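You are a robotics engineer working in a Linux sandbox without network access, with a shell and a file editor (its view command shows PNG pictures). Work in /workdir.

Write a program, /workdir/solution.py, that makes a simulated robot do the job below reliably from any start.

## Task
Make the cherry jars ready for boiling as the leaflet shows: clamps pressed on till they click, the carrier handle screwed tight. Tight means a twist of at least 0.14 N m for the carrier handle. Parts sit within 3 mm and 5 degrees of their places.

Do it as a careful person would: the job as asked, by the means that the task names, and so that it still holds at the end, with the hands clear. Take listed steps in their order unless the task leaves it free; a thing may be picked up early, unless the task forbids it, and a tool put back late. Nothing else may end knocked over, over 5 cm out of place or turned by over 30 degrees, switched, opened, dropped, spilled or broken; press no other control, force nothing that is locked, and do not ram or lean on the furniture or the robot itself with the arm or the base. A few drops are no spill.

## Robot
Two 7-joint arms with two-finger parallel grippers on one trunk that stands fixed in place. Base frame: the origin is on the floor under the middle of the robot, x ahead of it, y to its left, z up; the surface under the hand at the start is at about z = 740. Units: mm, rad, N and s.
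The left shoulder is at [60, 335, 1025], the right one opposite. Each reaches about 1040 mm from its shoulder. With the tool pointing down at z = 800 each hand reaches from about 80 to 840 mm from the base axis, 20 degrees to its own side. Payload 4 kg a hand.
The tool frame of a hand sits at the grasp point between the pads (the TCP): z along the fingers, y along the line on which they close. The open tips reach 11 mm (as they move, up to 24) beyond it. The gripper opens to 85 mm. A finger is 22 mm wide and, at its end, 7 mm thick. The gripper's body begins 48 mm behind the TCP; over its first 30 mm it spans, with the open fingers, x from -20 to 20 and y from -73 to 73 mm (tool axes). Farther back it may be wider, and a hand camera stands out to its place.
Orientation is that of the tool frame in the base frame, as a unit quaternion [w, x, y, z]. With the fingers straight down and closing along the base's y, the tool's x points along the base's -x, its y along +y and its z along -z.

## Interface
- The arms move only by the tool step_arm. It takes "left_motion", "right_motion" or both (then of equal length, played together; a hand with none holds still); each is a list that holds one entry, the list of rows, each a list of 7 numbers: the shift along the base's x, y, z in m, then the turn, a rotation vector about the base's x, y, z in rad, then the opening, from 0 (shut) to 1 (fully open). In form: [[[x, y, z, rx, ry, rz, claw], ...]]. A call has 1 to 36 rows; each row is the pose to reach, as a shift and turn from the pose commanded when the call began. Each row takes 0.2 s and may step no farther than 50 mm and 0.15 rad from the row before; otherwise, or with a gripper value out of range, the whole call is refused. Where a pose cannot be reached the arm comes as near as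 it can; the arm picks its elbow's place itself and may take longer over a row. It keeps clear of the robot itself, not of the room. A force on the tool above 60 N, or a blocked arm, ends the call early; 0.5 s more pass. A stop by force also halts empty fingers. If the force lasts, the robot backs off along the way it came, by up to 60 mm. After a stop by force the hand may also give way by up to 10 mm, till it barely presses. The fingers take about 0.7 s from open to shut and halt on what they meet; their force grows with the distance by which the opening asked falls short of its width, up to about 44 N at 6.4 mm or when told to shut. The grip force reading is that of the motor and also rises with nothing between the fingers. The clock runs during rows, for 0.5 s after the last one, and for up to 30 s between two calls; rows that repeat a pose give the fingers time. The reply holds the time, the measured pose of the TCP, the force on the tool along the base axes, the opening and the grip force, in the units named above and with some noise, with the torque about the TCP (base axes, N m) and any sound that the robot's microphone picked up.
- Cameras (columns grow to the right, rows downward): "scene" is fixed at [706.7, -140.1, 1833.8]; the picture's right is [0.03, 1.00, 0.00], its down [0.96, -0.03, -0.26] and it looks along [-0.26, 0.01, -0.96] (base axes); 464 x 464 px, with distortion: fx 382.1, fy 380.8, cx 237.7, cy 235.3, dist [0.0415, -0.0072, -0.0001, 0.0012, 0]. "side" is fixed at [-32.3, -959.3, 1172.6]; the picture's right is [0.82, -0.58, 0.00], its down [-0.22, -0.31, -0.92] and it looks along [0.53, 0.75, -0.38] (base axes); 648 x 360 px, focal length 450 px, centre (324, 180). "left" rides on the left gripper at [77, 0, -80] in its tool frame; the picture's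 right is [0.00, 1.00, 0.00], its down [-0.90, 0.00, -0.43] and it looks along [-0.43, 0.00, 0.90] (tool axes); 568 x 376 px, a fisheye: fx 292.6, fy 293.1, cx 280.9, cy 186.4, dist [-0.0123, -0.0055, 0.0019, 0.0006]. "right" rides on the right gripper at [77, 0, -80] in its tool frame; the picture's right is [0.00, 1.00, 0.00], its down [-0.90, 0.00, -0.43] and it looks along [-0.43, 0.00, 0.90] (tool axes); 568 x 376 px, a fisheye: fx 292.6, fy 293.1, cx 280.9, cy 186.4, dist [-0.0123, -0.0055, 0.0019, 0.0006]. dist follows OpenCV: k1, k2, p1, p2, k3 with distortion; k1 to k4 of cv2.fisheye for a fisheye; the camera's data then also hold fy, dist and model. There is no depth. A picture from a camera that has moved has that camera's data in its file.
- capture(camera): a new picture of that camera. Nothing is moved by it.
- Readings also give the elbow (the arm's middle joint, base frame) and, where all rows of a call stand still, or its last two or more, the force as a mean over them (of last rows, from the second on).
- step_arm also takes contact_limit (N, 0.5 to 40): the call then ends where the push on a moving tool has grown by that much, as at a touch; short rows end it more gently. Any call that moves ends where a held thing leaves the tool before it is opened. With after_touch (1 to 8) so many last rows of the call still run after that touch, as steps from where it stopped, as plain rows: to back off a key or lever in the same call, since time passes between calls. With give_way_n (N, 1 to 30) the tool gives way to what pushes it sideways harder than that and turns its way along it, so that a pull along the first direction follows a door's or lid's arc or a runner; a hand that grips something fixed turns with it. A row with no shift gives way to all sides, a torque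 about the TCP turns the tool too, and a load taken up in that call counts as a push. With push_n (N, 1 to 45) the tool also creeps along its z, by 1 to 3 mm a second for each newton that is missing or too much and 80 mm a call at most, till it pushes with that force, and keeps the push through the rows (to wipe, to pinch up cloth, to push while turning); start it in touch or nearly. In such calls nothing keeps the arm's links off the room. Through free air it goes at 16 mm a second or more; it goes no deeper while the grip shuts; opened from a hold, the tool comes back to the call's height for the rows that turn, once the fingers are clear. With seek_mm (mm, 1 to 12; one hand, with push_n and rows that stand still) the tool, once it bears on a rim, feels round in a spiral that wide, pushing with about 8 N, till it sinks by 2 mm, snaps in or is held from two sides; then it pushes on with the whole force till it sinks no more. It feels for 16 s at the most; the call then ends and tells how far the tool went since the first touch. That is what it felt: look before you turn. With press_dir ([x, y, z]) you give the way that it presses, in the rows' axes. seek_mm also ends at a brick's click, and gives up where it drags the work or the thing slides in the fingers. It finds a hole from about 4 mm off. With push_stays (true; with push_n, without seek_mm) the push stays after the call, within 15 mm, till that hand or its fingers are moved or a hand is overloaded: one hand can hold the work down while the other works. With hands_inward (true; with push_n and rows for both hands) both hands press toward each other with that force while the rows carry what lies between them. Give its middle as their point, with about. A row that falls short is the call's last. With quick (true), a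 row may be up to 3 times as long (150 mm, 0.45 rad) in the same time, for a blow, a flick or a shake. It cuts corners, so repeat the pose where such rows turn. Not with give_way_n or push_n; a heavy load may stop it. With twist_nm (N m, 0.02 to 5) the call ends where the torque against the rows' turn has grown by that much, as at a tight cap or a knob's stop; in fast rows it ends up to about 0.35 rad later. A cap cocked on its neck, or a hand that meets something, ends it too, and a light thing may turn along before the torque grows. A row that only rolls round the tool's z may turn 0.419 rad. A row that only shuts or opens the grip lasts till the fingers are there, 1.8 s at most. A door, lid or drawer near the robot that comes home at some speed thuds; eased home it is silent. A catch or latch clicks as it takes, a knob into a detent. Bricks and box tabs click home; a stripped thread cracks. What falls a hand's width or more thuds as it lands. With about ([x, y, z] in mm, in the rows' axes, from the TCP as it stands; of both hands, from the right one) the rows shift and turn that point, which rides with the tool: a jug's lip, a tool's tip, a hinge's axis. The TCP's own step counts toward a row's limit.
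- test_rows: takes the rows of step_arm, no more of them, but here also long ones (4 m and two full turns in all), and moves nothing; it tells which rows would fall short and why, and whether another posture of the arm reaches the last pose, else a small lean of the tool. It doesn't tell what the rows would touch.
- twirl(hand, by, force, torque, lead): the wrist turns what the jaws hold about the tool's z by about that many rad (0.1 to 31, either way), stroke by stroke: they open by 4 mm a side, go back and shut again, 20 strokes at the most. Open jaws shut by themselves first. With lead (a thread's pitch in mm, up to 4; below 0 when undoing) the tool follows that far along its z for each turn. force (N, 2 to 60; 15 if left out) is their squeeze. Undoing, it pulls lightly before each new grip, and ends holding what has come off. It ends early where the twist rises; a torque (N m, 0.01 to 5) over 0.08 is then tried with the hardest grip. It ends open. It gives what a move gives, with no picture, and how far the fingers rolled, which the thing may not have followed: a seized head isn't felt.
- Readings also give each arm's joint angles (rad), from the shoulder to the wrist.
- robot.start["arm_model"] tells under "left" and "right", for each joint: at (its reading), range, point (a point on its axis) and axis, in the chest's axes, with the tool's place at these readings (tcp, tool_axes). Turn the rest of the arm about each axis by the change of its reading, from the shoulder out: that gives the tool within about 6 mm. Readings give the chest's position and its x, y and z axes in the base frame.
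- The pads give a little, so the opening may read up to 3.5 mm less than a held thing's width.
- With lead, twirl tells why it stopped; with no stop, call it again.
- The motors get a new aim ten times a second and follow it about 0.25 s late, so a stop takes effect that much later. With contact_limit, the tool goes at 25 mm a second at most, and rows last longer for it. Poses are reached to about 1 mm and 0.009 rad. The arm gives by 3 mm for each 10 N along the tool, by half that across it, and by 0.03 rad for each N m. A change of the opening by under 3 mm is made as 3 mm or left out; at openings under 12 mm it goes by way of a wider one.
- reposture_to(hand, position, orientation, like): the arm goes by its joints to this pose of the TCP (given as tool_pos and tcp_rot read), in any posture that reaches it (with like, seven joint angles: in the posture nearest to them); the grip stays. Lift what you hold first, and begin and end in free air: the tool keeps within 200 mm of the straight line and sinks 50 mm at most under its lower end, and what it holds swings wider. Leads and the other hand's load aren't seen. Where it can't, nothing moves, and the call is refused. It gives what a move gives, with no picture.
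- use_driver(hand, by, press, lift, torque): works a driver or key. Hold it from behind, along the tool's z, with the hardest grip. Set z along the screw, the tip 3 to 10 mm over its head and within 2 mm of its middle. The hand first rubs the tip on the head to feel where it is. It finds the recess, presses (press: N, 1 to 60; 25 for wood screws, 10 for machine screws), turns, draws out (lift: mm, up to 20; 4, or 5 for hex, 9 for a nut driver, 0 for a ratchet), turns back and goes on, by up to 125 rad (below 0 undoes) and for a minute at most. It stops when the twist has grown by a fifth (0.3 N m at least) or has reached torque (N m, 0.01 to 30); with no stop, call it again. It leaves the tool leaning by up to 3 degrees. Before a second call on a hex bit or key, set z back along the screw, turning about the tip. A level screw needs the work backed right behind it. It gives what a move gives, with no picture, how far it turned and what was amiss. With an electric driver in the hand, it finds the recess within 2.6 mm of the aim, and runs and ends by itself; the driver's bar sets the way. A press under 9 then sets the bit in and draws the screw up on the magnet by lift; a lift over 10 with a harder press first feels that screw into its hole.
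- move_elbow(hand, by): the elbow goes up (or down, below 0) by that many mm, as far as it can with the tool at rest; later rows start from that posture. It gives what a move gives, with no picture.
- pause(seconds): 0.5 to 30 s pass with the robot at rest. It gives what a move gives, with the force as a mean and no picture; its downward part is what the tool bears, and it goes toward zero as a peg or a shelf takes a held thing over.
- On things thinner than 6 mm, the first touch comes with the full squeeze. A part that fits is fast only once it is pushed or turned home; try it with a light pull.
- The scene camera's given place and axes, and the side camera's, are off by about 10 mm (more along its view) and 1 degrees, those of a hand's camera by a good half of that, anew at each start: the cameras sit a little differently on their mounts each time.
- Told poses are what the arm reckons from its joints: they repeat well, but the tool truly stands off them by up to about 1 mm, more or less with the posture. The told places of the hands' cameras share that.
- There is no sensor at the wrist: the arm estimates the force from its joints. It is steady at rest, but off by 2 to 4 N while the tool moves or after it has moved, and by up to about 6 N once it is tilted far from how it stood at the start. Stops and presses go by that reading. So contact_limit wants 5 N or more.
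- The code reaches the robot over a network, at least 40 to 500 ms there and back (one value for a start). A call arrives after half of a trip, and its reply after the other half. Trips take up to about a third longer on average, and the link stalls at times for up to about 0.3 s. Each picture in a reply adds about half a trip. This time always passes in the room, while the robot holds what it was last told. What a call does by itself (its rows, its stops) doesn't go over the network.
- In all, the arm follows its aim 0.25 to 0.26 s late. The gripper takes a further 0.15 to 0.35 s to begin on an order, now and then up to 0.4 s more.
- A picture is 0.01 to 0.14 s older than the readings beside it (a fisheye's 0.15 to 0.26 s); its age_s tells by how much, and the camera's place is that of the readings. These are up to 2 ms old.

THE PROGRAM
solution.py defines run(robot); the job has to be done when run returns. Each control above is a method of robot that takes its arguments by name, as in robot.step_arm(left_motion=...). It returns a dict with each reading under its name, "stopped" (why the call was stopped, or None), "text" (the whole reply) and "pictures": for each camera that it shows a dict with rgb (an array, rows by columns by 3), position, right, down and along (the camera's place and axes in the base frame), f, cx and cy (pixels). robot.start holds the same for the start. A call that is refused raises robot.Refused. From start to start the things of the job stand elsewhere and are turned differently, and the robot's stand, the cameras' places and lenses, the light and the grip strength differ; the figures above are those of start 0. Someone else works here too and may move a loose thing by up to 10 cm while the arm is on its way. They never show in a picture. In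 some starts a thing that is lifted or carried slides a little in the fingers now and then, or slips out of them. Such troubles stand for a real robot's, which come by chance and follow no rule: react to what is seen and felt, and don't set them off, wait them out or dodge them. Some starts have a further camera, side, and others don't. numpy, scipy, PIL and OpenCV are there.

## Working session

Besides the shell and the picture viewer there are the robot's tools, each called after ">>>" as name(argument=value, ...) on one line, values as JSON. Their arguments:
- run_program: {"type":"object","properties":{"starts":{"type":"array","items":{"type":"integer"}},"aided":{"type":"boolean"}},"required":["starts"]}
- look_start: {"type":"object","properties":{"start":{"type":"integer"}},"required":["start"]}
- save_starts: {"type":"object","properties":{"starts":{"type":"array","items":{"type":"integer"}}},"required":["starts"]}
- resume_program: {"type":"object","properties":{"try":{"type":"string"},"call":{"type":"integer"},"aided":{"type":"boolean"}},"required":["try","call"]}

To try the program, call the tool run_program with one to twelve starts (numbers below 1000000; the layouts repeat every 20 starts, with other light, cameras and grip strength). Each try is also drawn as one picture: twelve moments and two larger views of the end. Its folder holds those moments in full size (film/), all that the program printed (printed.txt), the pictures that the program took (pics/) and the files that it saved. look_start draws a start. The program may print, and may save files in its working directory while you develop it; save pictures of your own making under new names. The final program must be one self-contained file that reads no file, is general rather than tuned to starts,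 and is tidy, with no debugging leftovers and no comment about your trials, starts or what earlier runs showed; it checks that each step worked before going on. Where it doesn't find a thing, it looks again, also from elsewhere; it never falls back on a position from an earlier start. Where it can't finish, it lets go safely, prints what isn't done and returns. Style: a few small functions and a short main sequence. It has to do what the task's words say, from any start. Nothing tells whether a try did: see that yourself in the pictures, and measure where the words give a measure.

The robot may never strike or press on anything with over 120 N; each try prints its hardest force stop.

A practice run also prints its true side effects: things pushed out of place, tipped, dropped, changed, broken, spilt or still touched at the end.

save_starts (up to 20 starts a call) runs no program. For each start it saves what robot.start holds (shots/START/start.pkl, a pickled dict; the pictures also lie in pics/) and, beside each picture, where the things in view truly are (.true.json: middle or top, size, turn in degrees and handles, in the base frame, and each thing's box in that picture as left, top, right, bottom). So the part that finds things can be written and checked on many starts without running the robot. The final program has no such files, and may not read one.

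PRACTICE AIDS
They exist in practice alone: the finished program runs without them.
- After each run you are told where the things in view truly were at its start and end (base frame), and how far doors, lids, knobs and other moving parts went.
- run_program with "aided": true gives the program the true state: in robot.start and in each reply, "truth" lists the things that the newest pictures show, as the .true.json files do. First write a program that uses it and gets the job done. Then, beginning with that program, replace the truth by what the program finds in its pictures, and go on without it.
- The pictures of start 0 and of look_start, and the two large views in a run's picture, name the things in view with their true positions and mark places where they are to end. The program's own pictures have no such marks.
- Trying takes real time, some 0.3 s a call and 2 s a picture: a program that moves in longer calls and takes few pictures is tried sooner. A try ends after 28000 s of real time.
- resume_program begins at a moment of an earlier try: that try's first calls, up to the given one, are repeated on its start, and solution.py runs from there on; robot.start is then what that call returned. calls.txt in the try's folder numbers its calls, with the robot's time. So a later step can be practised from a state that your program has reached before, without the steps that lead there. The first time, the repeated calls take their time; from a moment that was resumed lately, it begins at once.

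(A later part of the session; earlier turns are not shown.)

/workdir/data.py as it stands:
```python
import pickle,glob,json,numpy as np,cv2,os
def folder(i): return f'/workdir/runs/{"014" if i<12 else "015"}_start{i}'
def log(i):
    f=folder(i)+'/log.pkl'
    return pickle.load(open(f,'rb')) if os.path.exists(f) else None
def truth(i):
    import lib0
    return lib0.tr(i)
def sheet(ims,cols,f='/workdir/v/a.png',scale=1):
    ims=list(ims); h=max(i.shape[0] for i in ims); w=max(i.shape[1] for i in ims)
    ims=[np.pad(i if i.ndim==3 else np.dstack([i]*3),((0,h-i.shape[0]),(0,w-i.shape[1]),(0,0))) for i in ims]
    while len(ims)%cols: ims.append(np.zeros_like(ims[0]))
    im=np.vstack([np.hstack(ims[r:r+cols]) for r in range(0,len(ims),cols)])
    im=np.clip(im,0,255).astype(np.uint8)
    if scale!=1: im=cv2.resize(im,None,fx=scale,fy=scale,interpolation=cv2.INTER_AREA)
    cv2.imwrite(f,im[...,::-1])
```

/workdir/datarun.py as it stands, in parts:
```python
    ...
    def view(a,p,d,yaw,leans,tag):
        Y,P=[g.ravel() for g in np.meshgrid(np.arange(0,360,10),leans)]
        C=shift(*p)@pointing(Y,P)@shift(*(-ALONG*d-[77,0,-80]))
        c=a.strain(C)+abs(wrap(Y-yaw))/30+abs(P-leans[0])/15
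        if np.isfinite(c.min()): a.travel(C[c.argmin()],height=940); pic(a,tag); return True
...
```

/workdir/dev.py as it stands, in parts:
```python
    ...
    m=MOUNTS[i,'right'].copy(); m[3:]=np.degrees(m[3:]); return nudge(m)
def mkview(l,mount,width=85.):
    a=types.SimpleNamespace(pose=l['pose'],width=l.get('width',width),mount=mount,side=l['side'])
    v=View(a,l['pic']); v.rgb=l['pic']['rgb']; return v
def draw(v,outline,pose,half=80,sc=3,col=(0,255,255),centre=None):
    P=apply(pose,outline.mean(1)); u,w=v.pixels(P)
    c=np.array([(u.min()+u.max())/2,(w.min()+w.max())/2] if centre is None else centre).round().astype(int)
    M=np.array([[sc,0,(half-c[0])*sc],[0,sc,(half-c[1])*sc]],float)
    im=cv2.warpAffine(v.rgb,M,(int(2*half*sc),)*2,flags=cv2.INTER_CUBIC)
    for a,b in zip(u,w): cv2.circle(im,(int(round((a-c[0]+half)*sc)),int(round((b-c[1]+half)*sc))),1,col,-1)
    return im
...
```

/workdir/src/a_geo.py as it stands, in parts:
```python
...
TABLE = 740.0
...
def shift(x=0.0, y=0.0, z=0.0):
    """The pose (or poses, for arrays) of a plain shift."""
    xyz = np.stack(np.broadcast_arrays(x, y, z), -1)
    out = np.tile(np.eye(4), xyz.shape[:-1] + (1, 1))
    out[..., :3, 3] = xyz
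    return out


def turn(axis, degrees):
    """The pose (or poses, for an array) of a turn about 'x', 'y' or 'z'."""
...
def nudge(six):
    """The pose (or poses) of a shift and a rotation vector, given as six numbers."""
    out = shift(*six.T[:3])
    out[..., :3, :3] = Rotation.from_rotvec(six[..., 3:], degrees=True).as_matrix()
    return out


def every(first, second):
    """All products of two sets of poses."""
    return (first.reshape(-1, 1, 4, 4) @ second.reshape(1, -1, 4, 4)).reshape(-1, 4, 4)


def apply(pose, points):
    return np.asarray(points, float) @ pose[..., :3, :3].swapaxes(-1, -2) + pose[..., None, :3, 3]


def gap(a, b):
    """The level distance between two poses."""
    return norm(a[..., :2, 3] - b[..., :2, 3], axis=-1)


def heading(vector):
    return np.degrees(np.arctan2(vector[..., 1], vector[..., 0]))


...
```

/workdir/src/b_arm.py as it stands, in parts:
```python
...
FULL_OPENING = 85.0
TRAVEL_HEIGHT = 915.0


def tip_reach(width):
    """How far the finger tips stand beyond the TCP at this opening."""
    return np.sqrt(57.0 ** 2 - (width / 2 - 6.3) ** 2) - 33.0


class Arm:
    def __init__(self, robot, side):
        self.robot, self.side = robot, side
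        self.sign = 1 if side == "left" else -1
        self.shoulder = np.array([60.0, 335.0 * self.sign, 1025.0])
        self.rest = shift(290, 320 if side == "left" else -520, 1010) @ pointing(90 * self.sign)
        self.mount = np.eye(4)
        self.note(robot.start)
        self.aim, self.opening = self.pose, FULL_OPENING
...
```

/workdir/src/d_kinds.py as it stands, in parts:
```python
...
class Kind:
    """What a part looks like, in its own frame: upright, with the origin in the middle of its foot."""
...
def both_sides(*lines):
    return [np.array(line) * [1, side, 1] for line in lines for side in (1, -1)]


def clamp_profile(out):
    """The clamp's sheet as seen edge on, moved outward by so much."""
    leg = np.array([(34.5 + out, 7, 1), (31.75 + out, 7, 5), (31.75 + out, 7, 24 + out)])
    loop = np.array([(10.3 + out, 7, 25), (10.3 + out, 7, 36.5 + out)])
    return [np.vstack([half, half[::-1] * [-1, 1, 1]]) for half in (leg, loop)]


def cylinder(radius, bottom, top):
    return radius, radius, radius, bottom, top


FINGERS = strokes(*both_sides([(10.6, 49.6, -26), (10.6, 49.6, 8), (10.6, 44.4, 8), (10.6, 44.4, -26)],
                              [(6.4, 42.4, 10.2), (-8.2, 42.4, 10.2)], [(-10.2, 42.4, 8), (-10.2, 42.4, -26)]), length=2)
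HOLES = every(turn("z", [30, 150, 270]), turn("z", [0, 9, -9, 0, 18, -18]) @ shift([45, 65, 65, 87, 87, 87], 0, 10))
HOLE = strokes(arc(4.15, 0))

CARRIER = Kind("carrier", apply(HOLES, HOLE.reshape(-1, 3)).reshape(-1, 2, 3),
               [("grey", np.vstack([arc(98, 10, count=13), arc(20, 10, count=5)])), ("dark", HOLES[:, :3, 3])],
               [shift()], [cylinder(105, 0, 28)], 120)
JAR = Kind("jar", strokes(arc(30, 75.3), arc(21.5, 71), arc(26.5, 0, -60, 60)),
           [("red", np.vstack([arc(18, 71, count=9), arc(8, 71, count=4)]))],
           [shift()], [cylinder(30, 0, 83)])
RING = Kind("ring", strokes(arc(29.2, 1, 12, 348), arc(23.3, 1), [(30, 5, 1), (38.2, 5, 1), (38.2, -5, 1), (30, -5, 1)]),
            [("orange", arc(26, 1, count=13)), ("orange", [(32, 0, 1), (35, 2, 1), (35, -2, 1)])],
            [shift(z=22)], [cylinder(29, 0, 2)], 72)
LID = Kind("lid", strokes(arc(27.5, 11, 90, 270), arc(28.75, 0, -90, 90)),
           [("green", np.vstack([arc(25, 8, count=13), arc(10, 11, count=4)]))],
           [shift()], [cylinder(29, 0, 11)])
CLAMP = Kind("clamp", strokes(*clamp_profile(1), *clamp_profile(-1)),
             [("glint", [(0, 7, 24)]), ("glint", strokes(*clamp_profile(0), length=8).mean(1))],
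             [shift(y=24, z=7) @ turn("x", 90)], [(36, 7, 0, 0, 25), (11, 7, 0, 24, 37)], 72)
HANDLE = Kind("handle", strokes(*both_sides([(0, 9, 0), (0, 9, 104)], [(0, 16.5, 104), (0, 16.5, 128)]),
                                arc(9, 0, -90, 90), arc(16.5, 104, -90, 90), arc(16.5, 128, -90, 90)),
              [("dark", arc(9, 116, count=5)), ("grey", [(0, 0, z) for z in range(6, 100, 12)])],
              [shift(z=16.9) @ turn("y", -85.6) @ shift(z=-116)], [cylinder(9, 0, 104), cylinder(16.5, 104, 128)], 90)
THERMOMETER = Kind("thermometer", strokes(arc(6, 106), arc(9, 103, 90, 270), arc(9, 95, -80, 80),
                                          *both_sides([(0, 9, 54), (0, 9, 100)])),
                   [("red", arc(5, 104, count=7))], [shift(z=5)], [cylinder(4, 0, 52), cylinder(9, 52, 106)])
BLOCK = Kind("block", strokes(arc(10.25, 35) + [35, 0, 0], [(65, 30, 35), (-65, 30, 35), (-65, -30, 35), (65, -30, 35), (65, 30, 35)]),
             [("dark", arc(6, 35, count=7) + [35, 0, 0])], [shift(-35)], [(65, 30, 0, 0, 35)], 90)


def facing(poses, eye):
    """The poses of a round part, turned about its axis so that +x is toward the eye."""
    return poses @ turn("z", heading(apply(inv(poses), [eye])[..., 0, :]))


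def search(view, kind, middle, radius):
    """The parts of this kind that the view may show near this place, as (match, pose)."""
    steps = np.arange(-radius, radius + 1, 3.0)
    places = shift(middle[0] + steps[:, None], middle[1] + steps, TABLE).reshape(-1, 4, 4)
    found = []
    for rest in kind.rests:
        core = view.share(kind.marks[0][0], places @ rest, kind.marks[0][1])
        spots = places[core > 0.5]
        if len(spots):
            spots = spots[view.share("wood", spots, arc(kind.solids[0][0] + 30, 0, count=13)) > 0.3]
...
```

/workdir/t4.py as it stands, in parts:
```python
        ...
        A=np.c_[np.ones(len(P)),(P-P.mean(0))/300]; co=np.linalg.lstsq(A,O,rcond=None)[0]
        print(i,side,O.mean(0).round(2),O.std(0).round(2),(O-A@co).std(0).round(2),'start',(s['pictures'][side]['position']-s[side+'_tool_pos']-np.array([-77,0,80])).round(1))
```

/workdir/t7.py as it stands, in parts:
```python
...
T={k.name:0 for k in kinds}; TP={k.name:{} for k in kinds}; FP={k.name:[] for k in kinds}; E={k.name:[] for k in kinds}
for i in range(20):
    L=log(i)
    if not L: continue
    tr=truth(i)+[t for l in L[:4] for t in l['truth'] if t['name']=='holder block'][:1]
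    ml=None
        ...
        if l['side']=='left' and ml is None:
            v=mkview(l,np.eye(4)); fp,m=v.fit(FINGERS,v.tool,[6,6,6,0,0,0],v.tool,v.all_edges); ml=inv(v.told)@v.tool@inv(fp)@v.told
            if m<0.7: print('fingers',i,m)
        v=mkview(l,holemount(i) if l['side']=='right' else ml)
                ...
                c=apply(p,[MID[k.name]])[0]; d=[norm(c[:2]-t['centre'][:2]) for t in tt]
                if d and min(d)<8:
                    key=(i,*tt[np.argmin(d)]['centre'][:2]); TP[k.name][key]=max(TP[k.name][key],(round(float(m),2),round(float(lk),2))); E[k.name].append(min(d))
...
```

View /workdir/v/a.png

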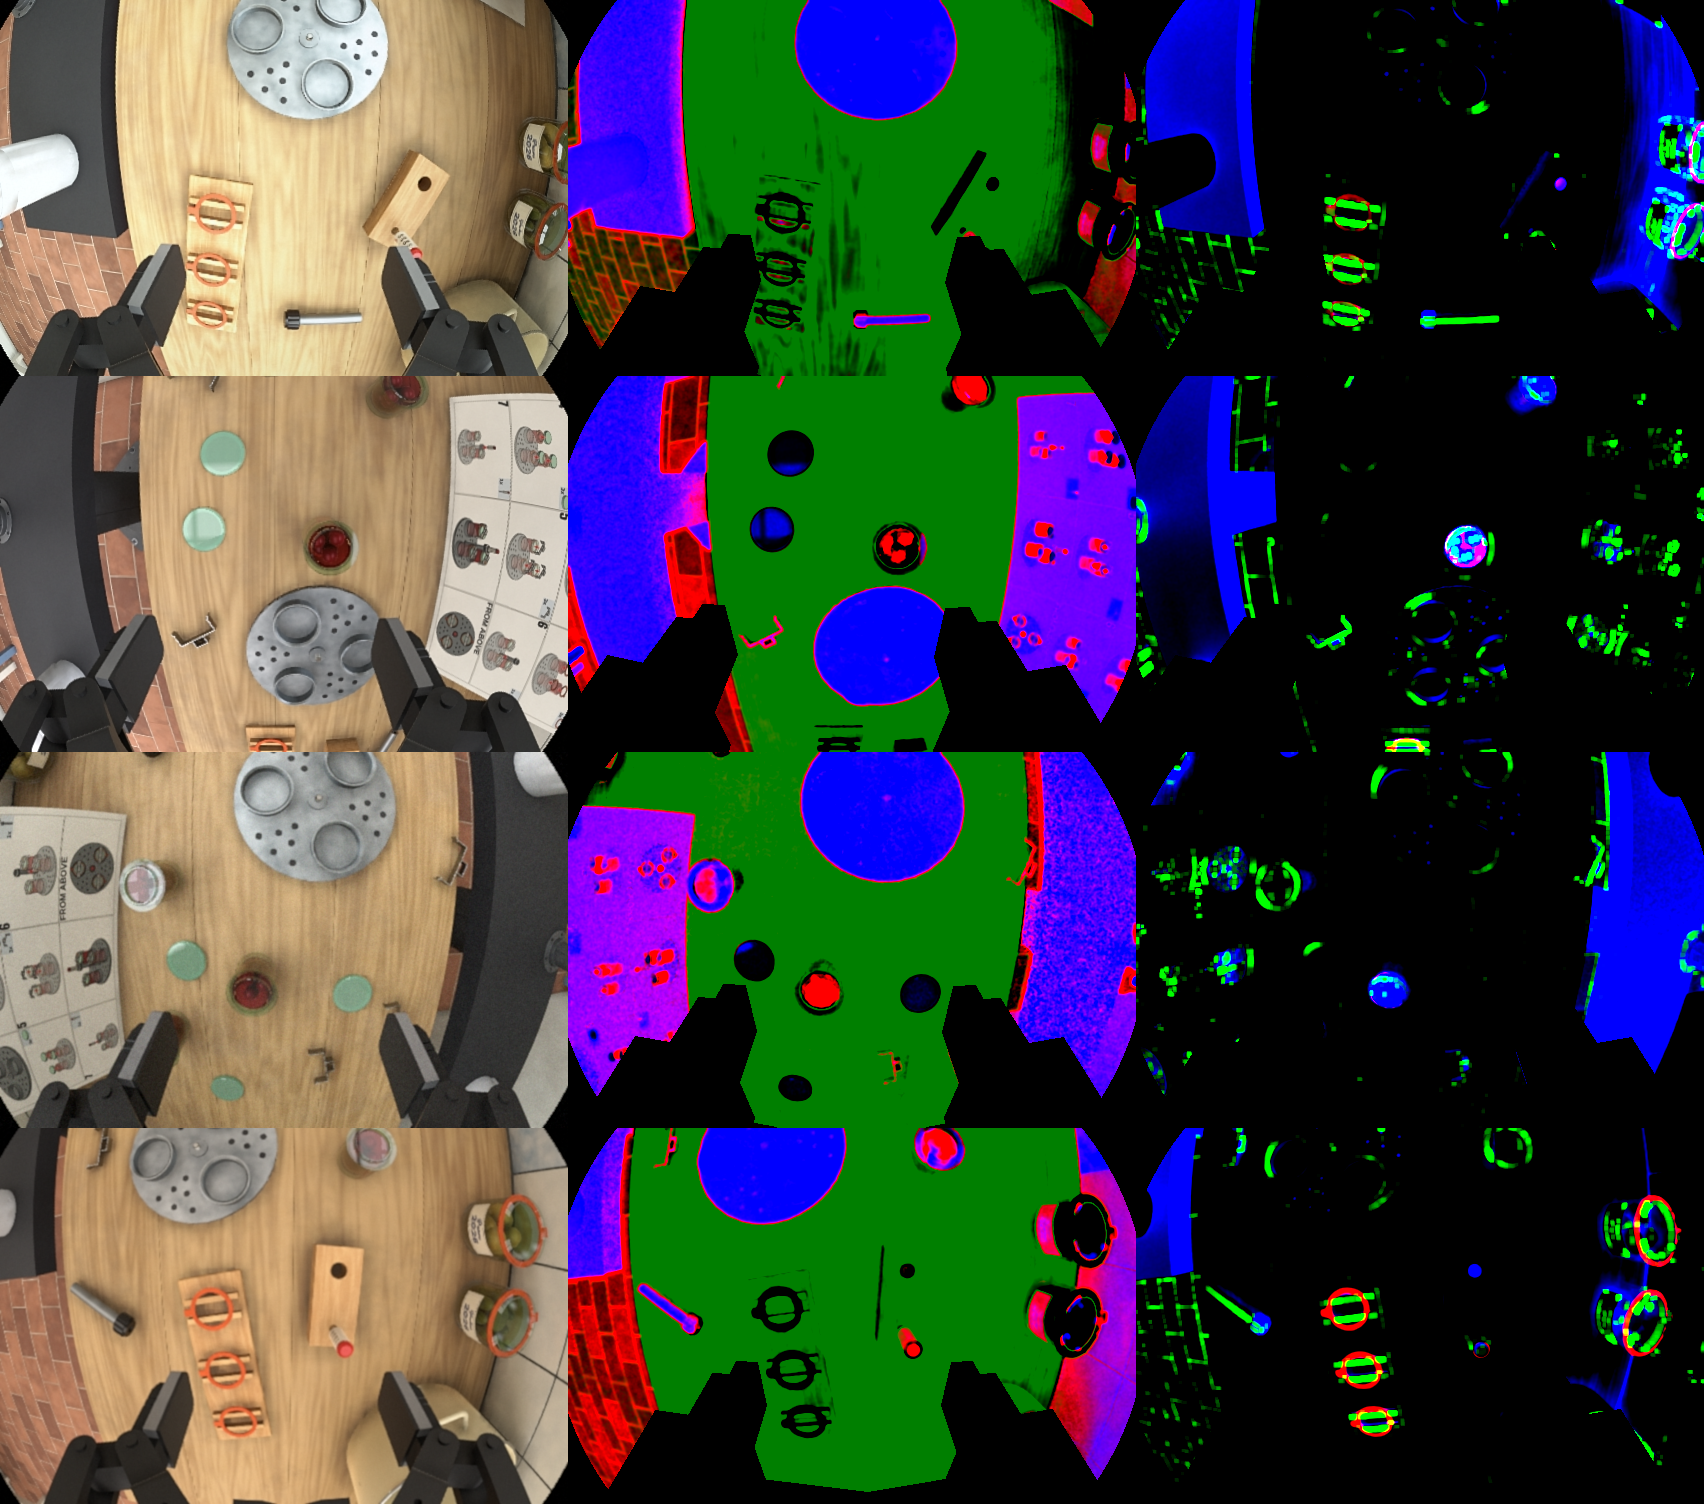

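```bash
cd /workdir; cat > src/c_view.py <<'E'

# ---------------------------------------------------------------- pictures

def ramp(values, low, high):
    return np.clip((values - low) / (high - low), 0, 1)


def colours(rgb):
    """How well each pixel fits each named look, judged against the counter's wood."""
    logs = np.log(cv2.GaussianBlur(rgb, (0, 0), 0.8) + 8)
    red, green, blue = np.moveaxis(logs, -1, 0)
    woody = (red - blue > 0.25) & (abs(red - green - 0.22) < 0.17) & (green > blue + 0.1) & (green > 4.3)
    usual = np.median(logs[woody], axis=0) if woody.sum() > 2000 else np.float32([5.2, 5.0, 4.7])
    red, green, blue = np.moveaxis(logs - usual, -1, 0)
    cool, pale = green - red, blue - green
    wood = ramp(np.hypot(cool, pale), 0.18, 0.1) * ramp(green, -1.0, -0.7)
    grey = ramp(pale, 0.1, 0.2) * ramp(abs(cool - 0.2), 0.22, 0.12)
    lines = [cv2.morphologyEx(image, cv2.MORPH_TOPHAT, np.ones((7, 7))) for image in (0.5 * blue, cool + pale)]
    return {"wood": wood, "other": 1 - wood, "grey": grey,
            "pit": ramp(cv2.morphologyEx(green, cv2.MORPH_BLACKHAT, np.ones((41, 41))), 0.3, 0.55),
            "green": np.maximum(ramp(cool, 0.22, 0.3), 0.8 * grey * ramp(green, -0.1, 0.1)),
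            "red": np.maximum(ramp(cool, -0.13, -0.25), 0.7 * grey * ramp(cool, 0.24, 0.18)),
            "glint": cv2.dilate(ramp(np.maximum(*lines), 0.05, 0.12), np.ones((3, 3)))}


def edge_field(rgb):
    """The edges' strength and doubled direction per pixel, each edge scaled to its own contrast."""
    smooth = cv2.GaussianBlur(np.sqrt(rgb / rgb.mean()), (0, 0), 0.9)
    dx, dy = cv2.Scharr(smooth, -1, 1, 0) / 32, cv2.Scharr(smooth, -1, 0, 1) / 32
    peak = cv2.blur(cv2.dilate((dx * dx + dy * dy).sum(-1), np.ones((3, 3))), (3, 3))
    return np.dstack([(dx * dx - dy * dy).sum(-1), (2 * dx * dy).sum(-1)]) / (peak[..., None] + 0.012 ** 2)


def read(image, u, v):
    """The image's values at these tables of columns and rows."""
    return np.concatenate([cv2.remap(image, u[i:i + 30000], v[i:i + 30000], cv2.INTER_LINEAR)
                           for i in range(0, len(u), 30000)])


class View:
    """A picture from a hand's camera, with the fingers blanked out unless they are asked for."""

    def __init__(self, arm, picture=None, fingers=False):
        self.lens = picture or arm.robot.capture(camera=arm.side)["pictures"][arm.side]
        self.arm, self.tool = arm, arm.pose
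        self.told = arm.pose @ CAMERA
        self.told[:3, :3] = np.column_stack([self.lens[axis] for axis in ("right", "down", "along")])
        rgb = self.lens["rgb"].astype(np.float32)
        clear = self.unhidden(rgb.shape[:2], [] if fingers else finger_blocks(arm.width))
        self.colours = {name: fit * clear for name, fit in {**colours(rgb), "any": 1}.items()}
        self.edges = edge_field(rgb) * clear[..., None]
        self.soft_edges = [cv2.GaussianBlur(self.edges, (0, 0), blur) * (1 + blur / 2) for blur in (3, 1.2)]

    @property
    def eye(self):
        return (self.told @ self.arm.mount)[:3, 3]

    def pixels(self, poses, points):
        """Columns and rows of the points, for each pose."""
        relative = (inv(self.told @ self.arm.mount) @ poses).astype(np.float32)
        points = np.float32(np.column_stack([points, np.ones(len(points))])).T
        x, y, z = (relative[..., axis, :] @ points for axis in range(3))
        off = np.sqrt(x * x + y * y) + 1e-6
        angle = np.arctan2(off, z)
        scale = angle * np.polyval(np.float32([*self.lens["dist"][::-1], 1]), angle * angle) / off
        return x * scale * self.lens["f"] + self.lens["cx"], y * scale * self.lens["fy"] + self.lens["cy"]

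    def unhidden(self, size, blocks):
        """1 inside the lens' circle, except on these blocks of the hand."""
        mask = np.zeros(size, np.float32)
        cv2.circle(mask, (round(self.lens["cx"]), round(self.lens["cy"])), round(1.02 * self.lens["f"]), 1, -1)
        for corners in blocks:
            outline = np.column_stack(self.pixels(self.tool, corners))
            cv2.fillConvexPoly(mask, cv2.convexHull(outline.round().astype(np.int32)), 0)
        return mask

    def share(self, colour, poses, points):
        """For each pose, the share of the points that have this look."""
        return read(self.colours[colour], *self.pixels(poses.reshape(-1, 4, 4), points)).mean(-1)

    def match(self, outline, poses, edges):
        """For each pose, how well the outline's strokes lie along the edges, from 0 to 1."""
        (u, v), (u2, v2) = self.pixels(poses, outline.mean(1)), self.pixels(poses, outline[:, 1])
        du, dv, field = u2 - u, v2 - v, read(edges, u, v)
        along = field[..., 0] * (dv * dv - du * du) - field[..., 1] * 2 * du * dv
        return (along / (du * du + dv * dv + 1e-9)).mean(-1)

    def fit(self, outline, guess, spread, pivot, doubt=0.01):
        """The pose near the guess that suits the picture best, and its match.

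        The spread is the leeway in shifts along and turns about the pivot's axes.
        """
        spread, dice = np.array(spread, float), np.random.default_rng(0)
        mean, scatter, held = np.zeros(6), np.eye(6), inv(pivot) @ guess
        for edges in 2 * self.soft_edges[:1] + 3 * self.soft_edges[1:] + 4 * [self.edges]:
            tries = dice.multivariate_normal(mean, scatter, 70 * np.count_nonzero(spread)) * (spread > 0)
            matches = self.match(outline, pivot @ nudge(tries * spread) @ held, edges)
            best = tries[np.argsort(doubt * (tries ** 2).sum(1) - matches)[:len(tries) // 14]]
            mean, scatter = best.mean(0), 0.15 * scatter + 1.2 * np.cov(best.T)
        pose = pivot @ nudge(mean * spread) @ held
        return pose, self.match(outline, pose[None], self.edges)[0]


def strokes(*lines, length=3.0):
    """Polylines, cut into short strokes: the form in which outlines are matched."""
    out = []
    for line in lines:
        line = np.array(line, float)
        for a, b in zip(line, line[1:]):
            ends = np.linspace(a, b, max(round(norm(b - a) / length), 1) + 1)
            out += zip(ends, ends[1:])
    return np.array(out)


def arc(radius, z, start=0, end=360, count=None):
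    """Points on a level circle about the z axis."""
    angle = np.radians(np.linspace(start, end, count or max(round(radius * (end - start) / 200), 8) + 1))
    return np.column_stack([radius * np.cos(angle), radius * np.sin(angle), np.full(len(angle), z)])


def spots(radius, z, count):
    return arc(radius, z, count=count + 1)[1:]

E
python - <<'E'
s=open('/workdir/src/b_arm.py').read()
s=s.replace('''TRAVEL_HEIGHT = 915.0
''','''TRAVEL_HEIGHT = 915.0
CAMERA = shift(77, 0, -80)
''').replace('''class Arm:''','''def finger_blocks(width):
    """The corners of the blocks that make up the fingers at this opening, in the tool's frame."""
    tip, half = tip_reach(width), width / 2
    sizes = [(11.5, (half - 0.5, half + 8), (tip - 40, tip)), (11, (half, half + 16), (tip - 40, tip - 9)),
             (18, (0.8 * half, half + 26), (-70, tip - 40)), (38, (0, 40), (-70, -62))]
    return np.array([[(a, side * b, c) for a in (-x, x) for b in ys for c in zs]
                     for x, ys, zs in sizes for side in (1, -1)])


class Arm:''')
open('/workdir/src/b_arm.py','w').write(s)
s=open('/workdir/src/d_kinds.py').read()
a=s.index('CARRIER = Kind')
s=s[:a]+'''CARRIER = Kind("carrier", apply(HOLES, HOLE.reshape(-1, 3)).reshape(-1, 2, 3),
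               [("grey", np.vstack([spots(100, 10, 12), spots(20, 10, 4)])), ("wood", spots(118, 10, 16)),
                ("pit", HOLES[:, :3, 3])],
               [shift()], [cylinder(105, 0, 28)], 120)
JAR = Kind("jar", strokes(arc(30, 75.3), arc(21.5, 71), arc(26.5, 0, -60, 60)),
           [("red", np.vstack([spots(19, 71, 8), spots(8, 71, 3)])), ("wood", spots(38, 75, 12))],
           [shift()], [cylinder(30, 0, 83)])
RING = Kind("ring", strokes(arc(29.2, 1, 12, 348), arc(23.3, 1), [(30, 5, 1), (38.2, 5, 1), (38.2, -5, 1), (30, -5, 1)]),
            [("red", spots(26, 1, 12)), ("wood", spots(55, -10, 12)), ("red", [(32, 0, 1), (35, 2, 1), (35, -2, 1)])],
            [shift(z=22)], [cylinder(29, 0, 2)], 72)
LID = Kind("lid", strokes(arc(27.5, 11, 90, 270), arc(28.75, 0, -90, 90)),
           [("green", np.vstack([spots(25, 8, 12), spots(10, 11, 3)])), ("wood", spots(37, 6, 12))],
           [shift()], [cylinder(29, 0, 11)])
CLAMP = Kind("clamp", strokes(*clamp_profile(1), *clamp_profile(-1)),
             [("glint", [(0, 7, 24)]), ("wood", spots(22, 0, 12)[:, [0, 2, 1]] * [2, 1, 1.4] + [0, -7, 24]),
              ("glint", strokes(*clamp_profile(0), length=8).mean(1))],
             [shift(y=24, z=7) @ turn("x", 90)], [(36, 7, 0, 0, 25), (11, 7, 0, 24, 37)], 72)
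HANDLE = Kind("handle", strokes(*both_sides([(0, 9, 0), (0, 9, 104)], [(0, 16.5, 104), (0, 16.5, 128)]),
                                arc(9, 0, -90, 90), arc(16.5, 104, -90, 90), arc(16.5, 128, -90, 90)),
              [("other", spots(11, 0, 8)[:, [2, 0, 1]] + [0, 0, 116]), ("wood", spots(30, 0, 12)[:, [2, 0, 1]] + [0, 0, 116]),
               ("grey", [(0, 0, z) for z in range(6, 100, 12)]), ("wood", [(0, y, z) for y in (-18, 18) for z in (0, 30, 60)] + [(0, 0, -10)])],
              [shift(z=16.9) @ turn("y", -94.4 + 8.8) @ shift(z=-116)], [cylinder(9, 0, 104), cylinder(16.5, 104, 128)], 90)
THERMOMETER = Kind("thermometer", strokes(arc(6, 106), arc(9, 103, 90, 270), arc(9, 95, -80, 80),
                                          *both_sides([(0, 9, 54), (0, 9, 100)])),
                   [("red", spots(6, 103, 6)), ("wood", spots(17, 100, 12)), ("grey", [(0, 0, 56), (0, 0, 66)])],
                   [shift(z=5)], [cylinder(4, 0, 52), cylinder(9, 52, 106)])
BLOCK = Kind("block", strokes(arc(10.25, 35) + [35, 0, 0], [(65, 30, 35), (-65, 30, 35), (-65, -30, 35), (65, -30, 35), (65, 30, 35)]),
             [("pit", spots(7, 35, 6) + [35, 0, 0]), ("wood", spots(16, 35, 12) + [35, 0, 0]), ("other", [(-40, 0, 35), (-40, 0, 70)])],
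             [shift(-35)], [(65, 30, 0, 0, 35)], 90)


def facing(poses, eye):
    """The poses of a round part, turned about its axis so that +x is toward the eye."""
    return poses @ turn("z", heading(apply(inv(poses), [eye])[..., 0, :]))


def search(view, kind, middle, radius):
    """The parts of this kind that the view may show near this place, as (match, pose)."""
    steps = np.arange(-radius, radius + 1, 3.0)
    grid = shift(middle[0] + steps[:, None], middle[1] + steps, TABLE).reshape(-1, 4, 4)
    found = []
    for rest in kind.rests:
        core, around = (view.share(colour, grid, apply(rest, points)) for colour, points in kind.marks[:2])
        likely = np.argsort(-core * around)[:min(1500, 1 + np.sum((core > 0.55) & (around > 0.4)))]
        poses = every(grid[likely], turn("z", np.linspace(0, 360, kind.yaws or 1, endpoint=False)) @ rest)
        shares = [view.share(colour, poses, points) for colour, points in kind.marks]
        likeness = np.prod(shares, axis=0) ** (1 / len(shares))
        for _ in range(5):
            best = likeness.argmax()
            if likeness[best] < 0.55:
                break
            guess = poses[best] if kind.yaws else facing(poses[best], view.eye)
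            pose, match = view.fit(kind.outline, guess, [2.5, 2.5, 0, 0, 0, 4 * bool(kind.yaws)], guess @ inv(rest))
            found.append((match, pose, likeness[best]))
            likeness[gap(poses @ inv(rest), guess @ inv(rest)) < 30] = 0
    return found
'''
open('/workdir/src/d_kinds.py','w').write(s)
s=open('/workdir/dev.py').read()
s=s.replace("def mkview(l,mount,width=85.):","def mkview(l,mount,width=85.,fingers=False):").replace("View(a,l['pic'])","View(a,l['pic'],fingers)").replace("P=apply(pose,outline.mean(1)); u,w=v.pixels(P)","u,w=v.pixels(pose,outline.mean(1))")
open('/workdir/dev.py','w').write(s)
s=open('/workdir/t7.py').read()
s=s.replace("v=mkview(l,np.eye(4)); fp,m=v.fit(FINGERS,v.tool,[6,6,6,0,0,0],v.tool,v.all_edges)","v=mkview(l,np.eye(4),fingers=True); fp,m=v.fit(FINGERS,v.tool,[6,6,6,0,0,0],v.tool,0)").replace("if m<0.7","if m<0.6")
s=s.replace("for i in range(20):","for i in eval(os.environ.get('S','range(20)')):").replace("T[n]/18","T[n]").replace("for l in L[:4] for t in l['truth'] if t['name']=='holder block'][:1]","for l in L for t in l['truth'] if t['name']=='holder block'][:1]")
s=s.replace("min(d)<8","min(d)<10")
open('/workdir/t7.py','w').write(s)
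E
export OMP_NUM_THREADS=1 OPENBLAS_NUM_THREADS=1; time (S='range(0,10)' python t7.py > o1 & S='range(10,20)' python t7.py > o2; wait); cat o1 o2
```

```text
carrier time 25.5 err [0.7 2.3] median (0.86, 0.91) worst [(0, 454, -205, 0.83, 0.85), (2, 468, -148, 0.85, 1.0), (6, 540, -220, 0.85, 1.0), (9, 564, -189, 0.85, 1.0)]
   FP 46 [(0.25, 0.55, 2, 0, 445, -206, 62), (0.21, 0.56, 6, 0, 518, -280, 64), (0.21, 0.55, 7, 2, 424, -297, 63), (0.19, 0.57, 3, 2, 518, -347, 65), (0.19, 0.55, 6, 1, 603, -209, 64)]
jar time 5.3 err [1.5 4. ] median (0.59, 0.67) worst [(5, 608, 256, 0.51, 0.8), (9, 436, 285, 0.52, 0.83), (2, 413, 25, 0.53, 0.77), (0, 664, 116, 0.54, 0.89)]
   FP 95 [(0.35, 0.77, 0, 3, 352, -442, 452), (0.32, 0.75, 0, 3, 371, -517, 500), (0.31, 0.79, 5, 3, 408, -504, 474), (0.31, 0.76, 7, 3, 527, -578, 313), (0.31, 0.76, 2, 3, 380, -517, 418)]
ring time 8.5 err [1.2 2.8] median (0.54, 1.0) worst [(3, 372, -668, 0, 0), (1, 313, -583, 0.37, 0.79), (0, 356, -625, 0.4, 0.83), (3, 377, -578, 0.41, 0.99)]
   FP 215 [(0.46, 0.86, 0, 0, 537, 25, 527), (0.43, 0.79, 7, 19, 330, 171, 711), (0.43, 0.79, 7, 0, 445, -11, 510), (0.43, 0.79, 5, 0, 505, -49, 401), (0.43, 0.74, 2, 18, 659, -197, 331)]
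lid time 4.8 err [1.9 4.8] median (0.82, 1.0) worst [(5, 319, -118, 0.68, 1.0), (2, 305, -125, 0.69, 1.0), (0, 631, 8, 0.74, 0.99), (9, 753, 134, 0.74, 1.0)]
   FP 49 [(0.49, 0.75, 3, 0, 600, -104, 154), (0.49, 0.67, 1, 0, 617, 53, 119), (0.49, 0.64, 0, 16, 679, 114, 117), (0.42, 0.64, 3, 20, 589, -83, 142), (0.26, 0.63, 4, 2, 771, -228, 419)]
clamp time 16.9 err [2.6 5.3] median (0.41, 1.0) worst [(2, 407, 171, 0.35, 0.98), (4, 568, 238, 0.36, 1.0), (2, 406, 348, 0.37, 1.0), (6, 684, 279, 0.38, 0.99)]
   FP 234 [(0.44, 0.93, 5, 3, 905, -669, 876), (0.44, 0.89, 0, 3, 920, -657, 848), (0.41, 0.87, 4, 3, 913, -653, 751), (0.36, 0.82, 1, 2, 540, -583, 625), (0.34, 0.87, 5, 2, 367, -530, 660)]
handle time 28.9 err [5.  9.7] median (0.42, 0.98) worst [(9, 859, -285, 0.35, 0.82), (2, 534, -538, 0.39, 0.98), (4, 719, -419, 0.39, 0.98), (6, 689, -480, 0.4, 0.98)]
   FP 281 [(0.4, 0.8, 2, 3, 524, -572, 36), (0.37, 0.82, 0, 2, 696, -338, 10), (0.34, 0.86, 7, 3, 332, -510, 11), (0.34, 0.74, 4, 2, 754, -193, 228), (0.34, 0.66, 1, 14, 177, 83, 751)]
thermometer time 4.0 err [1.  1.8] median (0.48, 0.87) worst [(6, 601, -536, 0.46, 0.8), (1, 589, -424, 0.46, 0.93), (9, 656, -482, 0.47, 0.63), (2, 578, -531, 0.47, 0.92)]
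   FP 106 [(0.52, 0.72, 4, 18, 472, -66, 446), (0.49, 0.85, 5, 1, 667, -125, 377), (0.46, 0.83, 3, 3, 640, -441, 194), (0.44, 0.67, 4, 0, 470, -19, 493), (0.39, 0.65, 7, 20, 596, 134, 678)]
block time 13.6 err [1.  1.5] median (0.78, 0.99) worst [(2, 583, -492, 0, 0), (3, 515, -562, 0.66, 0.99), (5, 588, -454, 0.76, 1.0), (9, 649, -443, 0.78, 0.94)]
   FP 299 [(0.34, 0.93, 9, 3, 508, -528, 164), (0.28, 0.98, 4, 3, 890, -441, 342), (0.24, 0.84, 9, 16, 624, 178, 621), (0.24, 0.84, 3, 20, 513, 86, 648), (0.23, 0.97, 6, 3, 930, -438, 334)]
carrier time 24.0 err [0.6 3.7] median (0.86, 1.0) worst [(10, 625, -271, 0.83, 0.98), (16, 565, -214, 0.85, 0.99), (18, 632, -213, 0.85, 1.0), (19, 509, -176, 0.86, 0.91)]
   FP 52 [(0.22, 0.58, 17, 1, 449, -192, 64), (0.2, 0.57, 14, 2, 499, -219, 63), (0.2, 0.57, 10, 2, 578, -315, 64), (0.2, 0.55, 13, 0, 506, -307, 64), (0.19, 0.58, 13, 1, 520, -196, 63)]
jar time 5.7 err [1.7 5.1] median (0.59, 0.86) worst [(16, 377, -131, 0.48, 0.67), (18, 706, -25, 0.55, 0.74), (19, 678, 136, 0.55, 0.8), (16, 659, 232, 0.55, 0.81)]
   FP 100 [(0.36, 0.69, 17, 3, 413, -481, 306), (0.36, 0.67, 14, 3, 462, -417, 417), (0.35, 0.76, 11, 3, 415, -478, 479), (0.34, 0.75, 19, 3, 499, -384, 374), (0.33, 0.75, 15, 3, 375, -479, 417)]
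ring time 8.2 err [1.  6.9] median (0.54, 1.0) worst [(11, 457, -657, 0, 0), (15, 385, -668, 0, 0), (17, 404, -674, 0, 0), (18, 457, -632, 0.34, 0.85)]
   FP 191 [(0.54, 0.79, 14, 17, 586, 89, 531), (0.51, 0.85, 19, 16, 526, 132, 513), (0.48, 0.85, 15, 19, 554, -98, 451), (0.48, 0.8, 15, 17, 419, 88, 589), (0.48, 0.79, 19, 0, 481, -15, 363)]
lid time 5.1 err [2.9 5.1] median (0.82, 1.0) worst [(16, 421, 323, 0.68, 1.0), (11, 314, 258, 0.7, 1.0), (15, 340, -115, 0.72, 1.0), (17, 289, -191, 0.73, 1.0)]
   FP 63 [(0.57, 0.62, 11, 0, 709, -92, 293), (0.53, 0.68, 11, 17, 609, 122, 188), (0.53, 0.63, 10, 19, 763, -60, 180), (0.51, 0.72, 19, 17, 704, 137, 127), (0.5, 0.64, 16, 15, 661, 53, 163)]
clamp time 18.3 err [3.3 7.1] median (0.41, 1.0) worst [(13, 369, 281, 0.28, 0.99), (19, 393, 218, 0.32, 0.97), (10, 445, -64, 0.32, 0.99), (17, 596, -28, 0.36, 1.0)]
   FP 221 [(0.42, 0.87, 19, 3, 904, -583, 786), (0.36, 0.77, 10, 1, 331, -221, 131), (0.34, 0.79, 16, 3, 556, -592, 648), (0.34, 0.78, 10, 3, 531, -498, 335), (0.34, 0.77, 16, 3, 541, -502, 558)]
handle time 30.8 err [4.8 9.5] median (0.47, 0.98) worst [(18, 775, -430, 0.41, 0.98), (17, 753, -339, 0.42, 0.94), (11, 651, -261, 0.46, 0.98), (15, 297, -336, 0.47, 0.91)]
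   FP 277 [(0.46, 0.69, 15, 2, 278, -313, 28), (0.42, 0.74, 18, 2, 762, -428, 12), (0.4, 0.87, 18, 3, 763, -433, 11), (0.4, 0.86, 13, 1, 692, -366, 11), (0.4, 0.74, 10, 19, 800, -154, 298)]
thermometer time 4.0 err [1.1 1.7] median (0.49, 0.79) worst [(19, 627, -441, 0.41, 0.63), (10, 661, -550, 0.44, 0.91), (11, 646, -512, 0.48, 0.79), (16, 726, -474, 0.48, 0.94)]
   FP 74 [(0.4, 0.67, 17, 1, 806, -102, 493), (0.4, 0.59, 18, 17, 613, 94, 636), (0.39, 0.66, 18, 0, 602, 1, 544), (0.38, 0.66, 16, 2, 359, -356, 385), (0.38, 0.65, 17, 17, 436, 132, 661)]
block time 14.2 err [0.7 2.6] median (0.77, 0.97) worst [(14, 757, -316, 0.62, 0.97), (17, 552, -481, 0.76, 0.97), (13, 491, -494, 0.76, 1.0), (11, 636, -474, 0.77, 0.96)]
   FP 294 [(0.32, 0.9, 10, 3, 539, -547, 116), (0.31, 0.9, 17, 1, 645, -219, 278), (0.28, 1.0, 19, 3, 889, -391, 263), (0.27, 0.95, 19, 16, 398, 163, 608), (0.27, 0.91, 14, 2, 464, -449, 321)]
real	1m55.723s
user	3m26.798s
sys	0m18.669s
```

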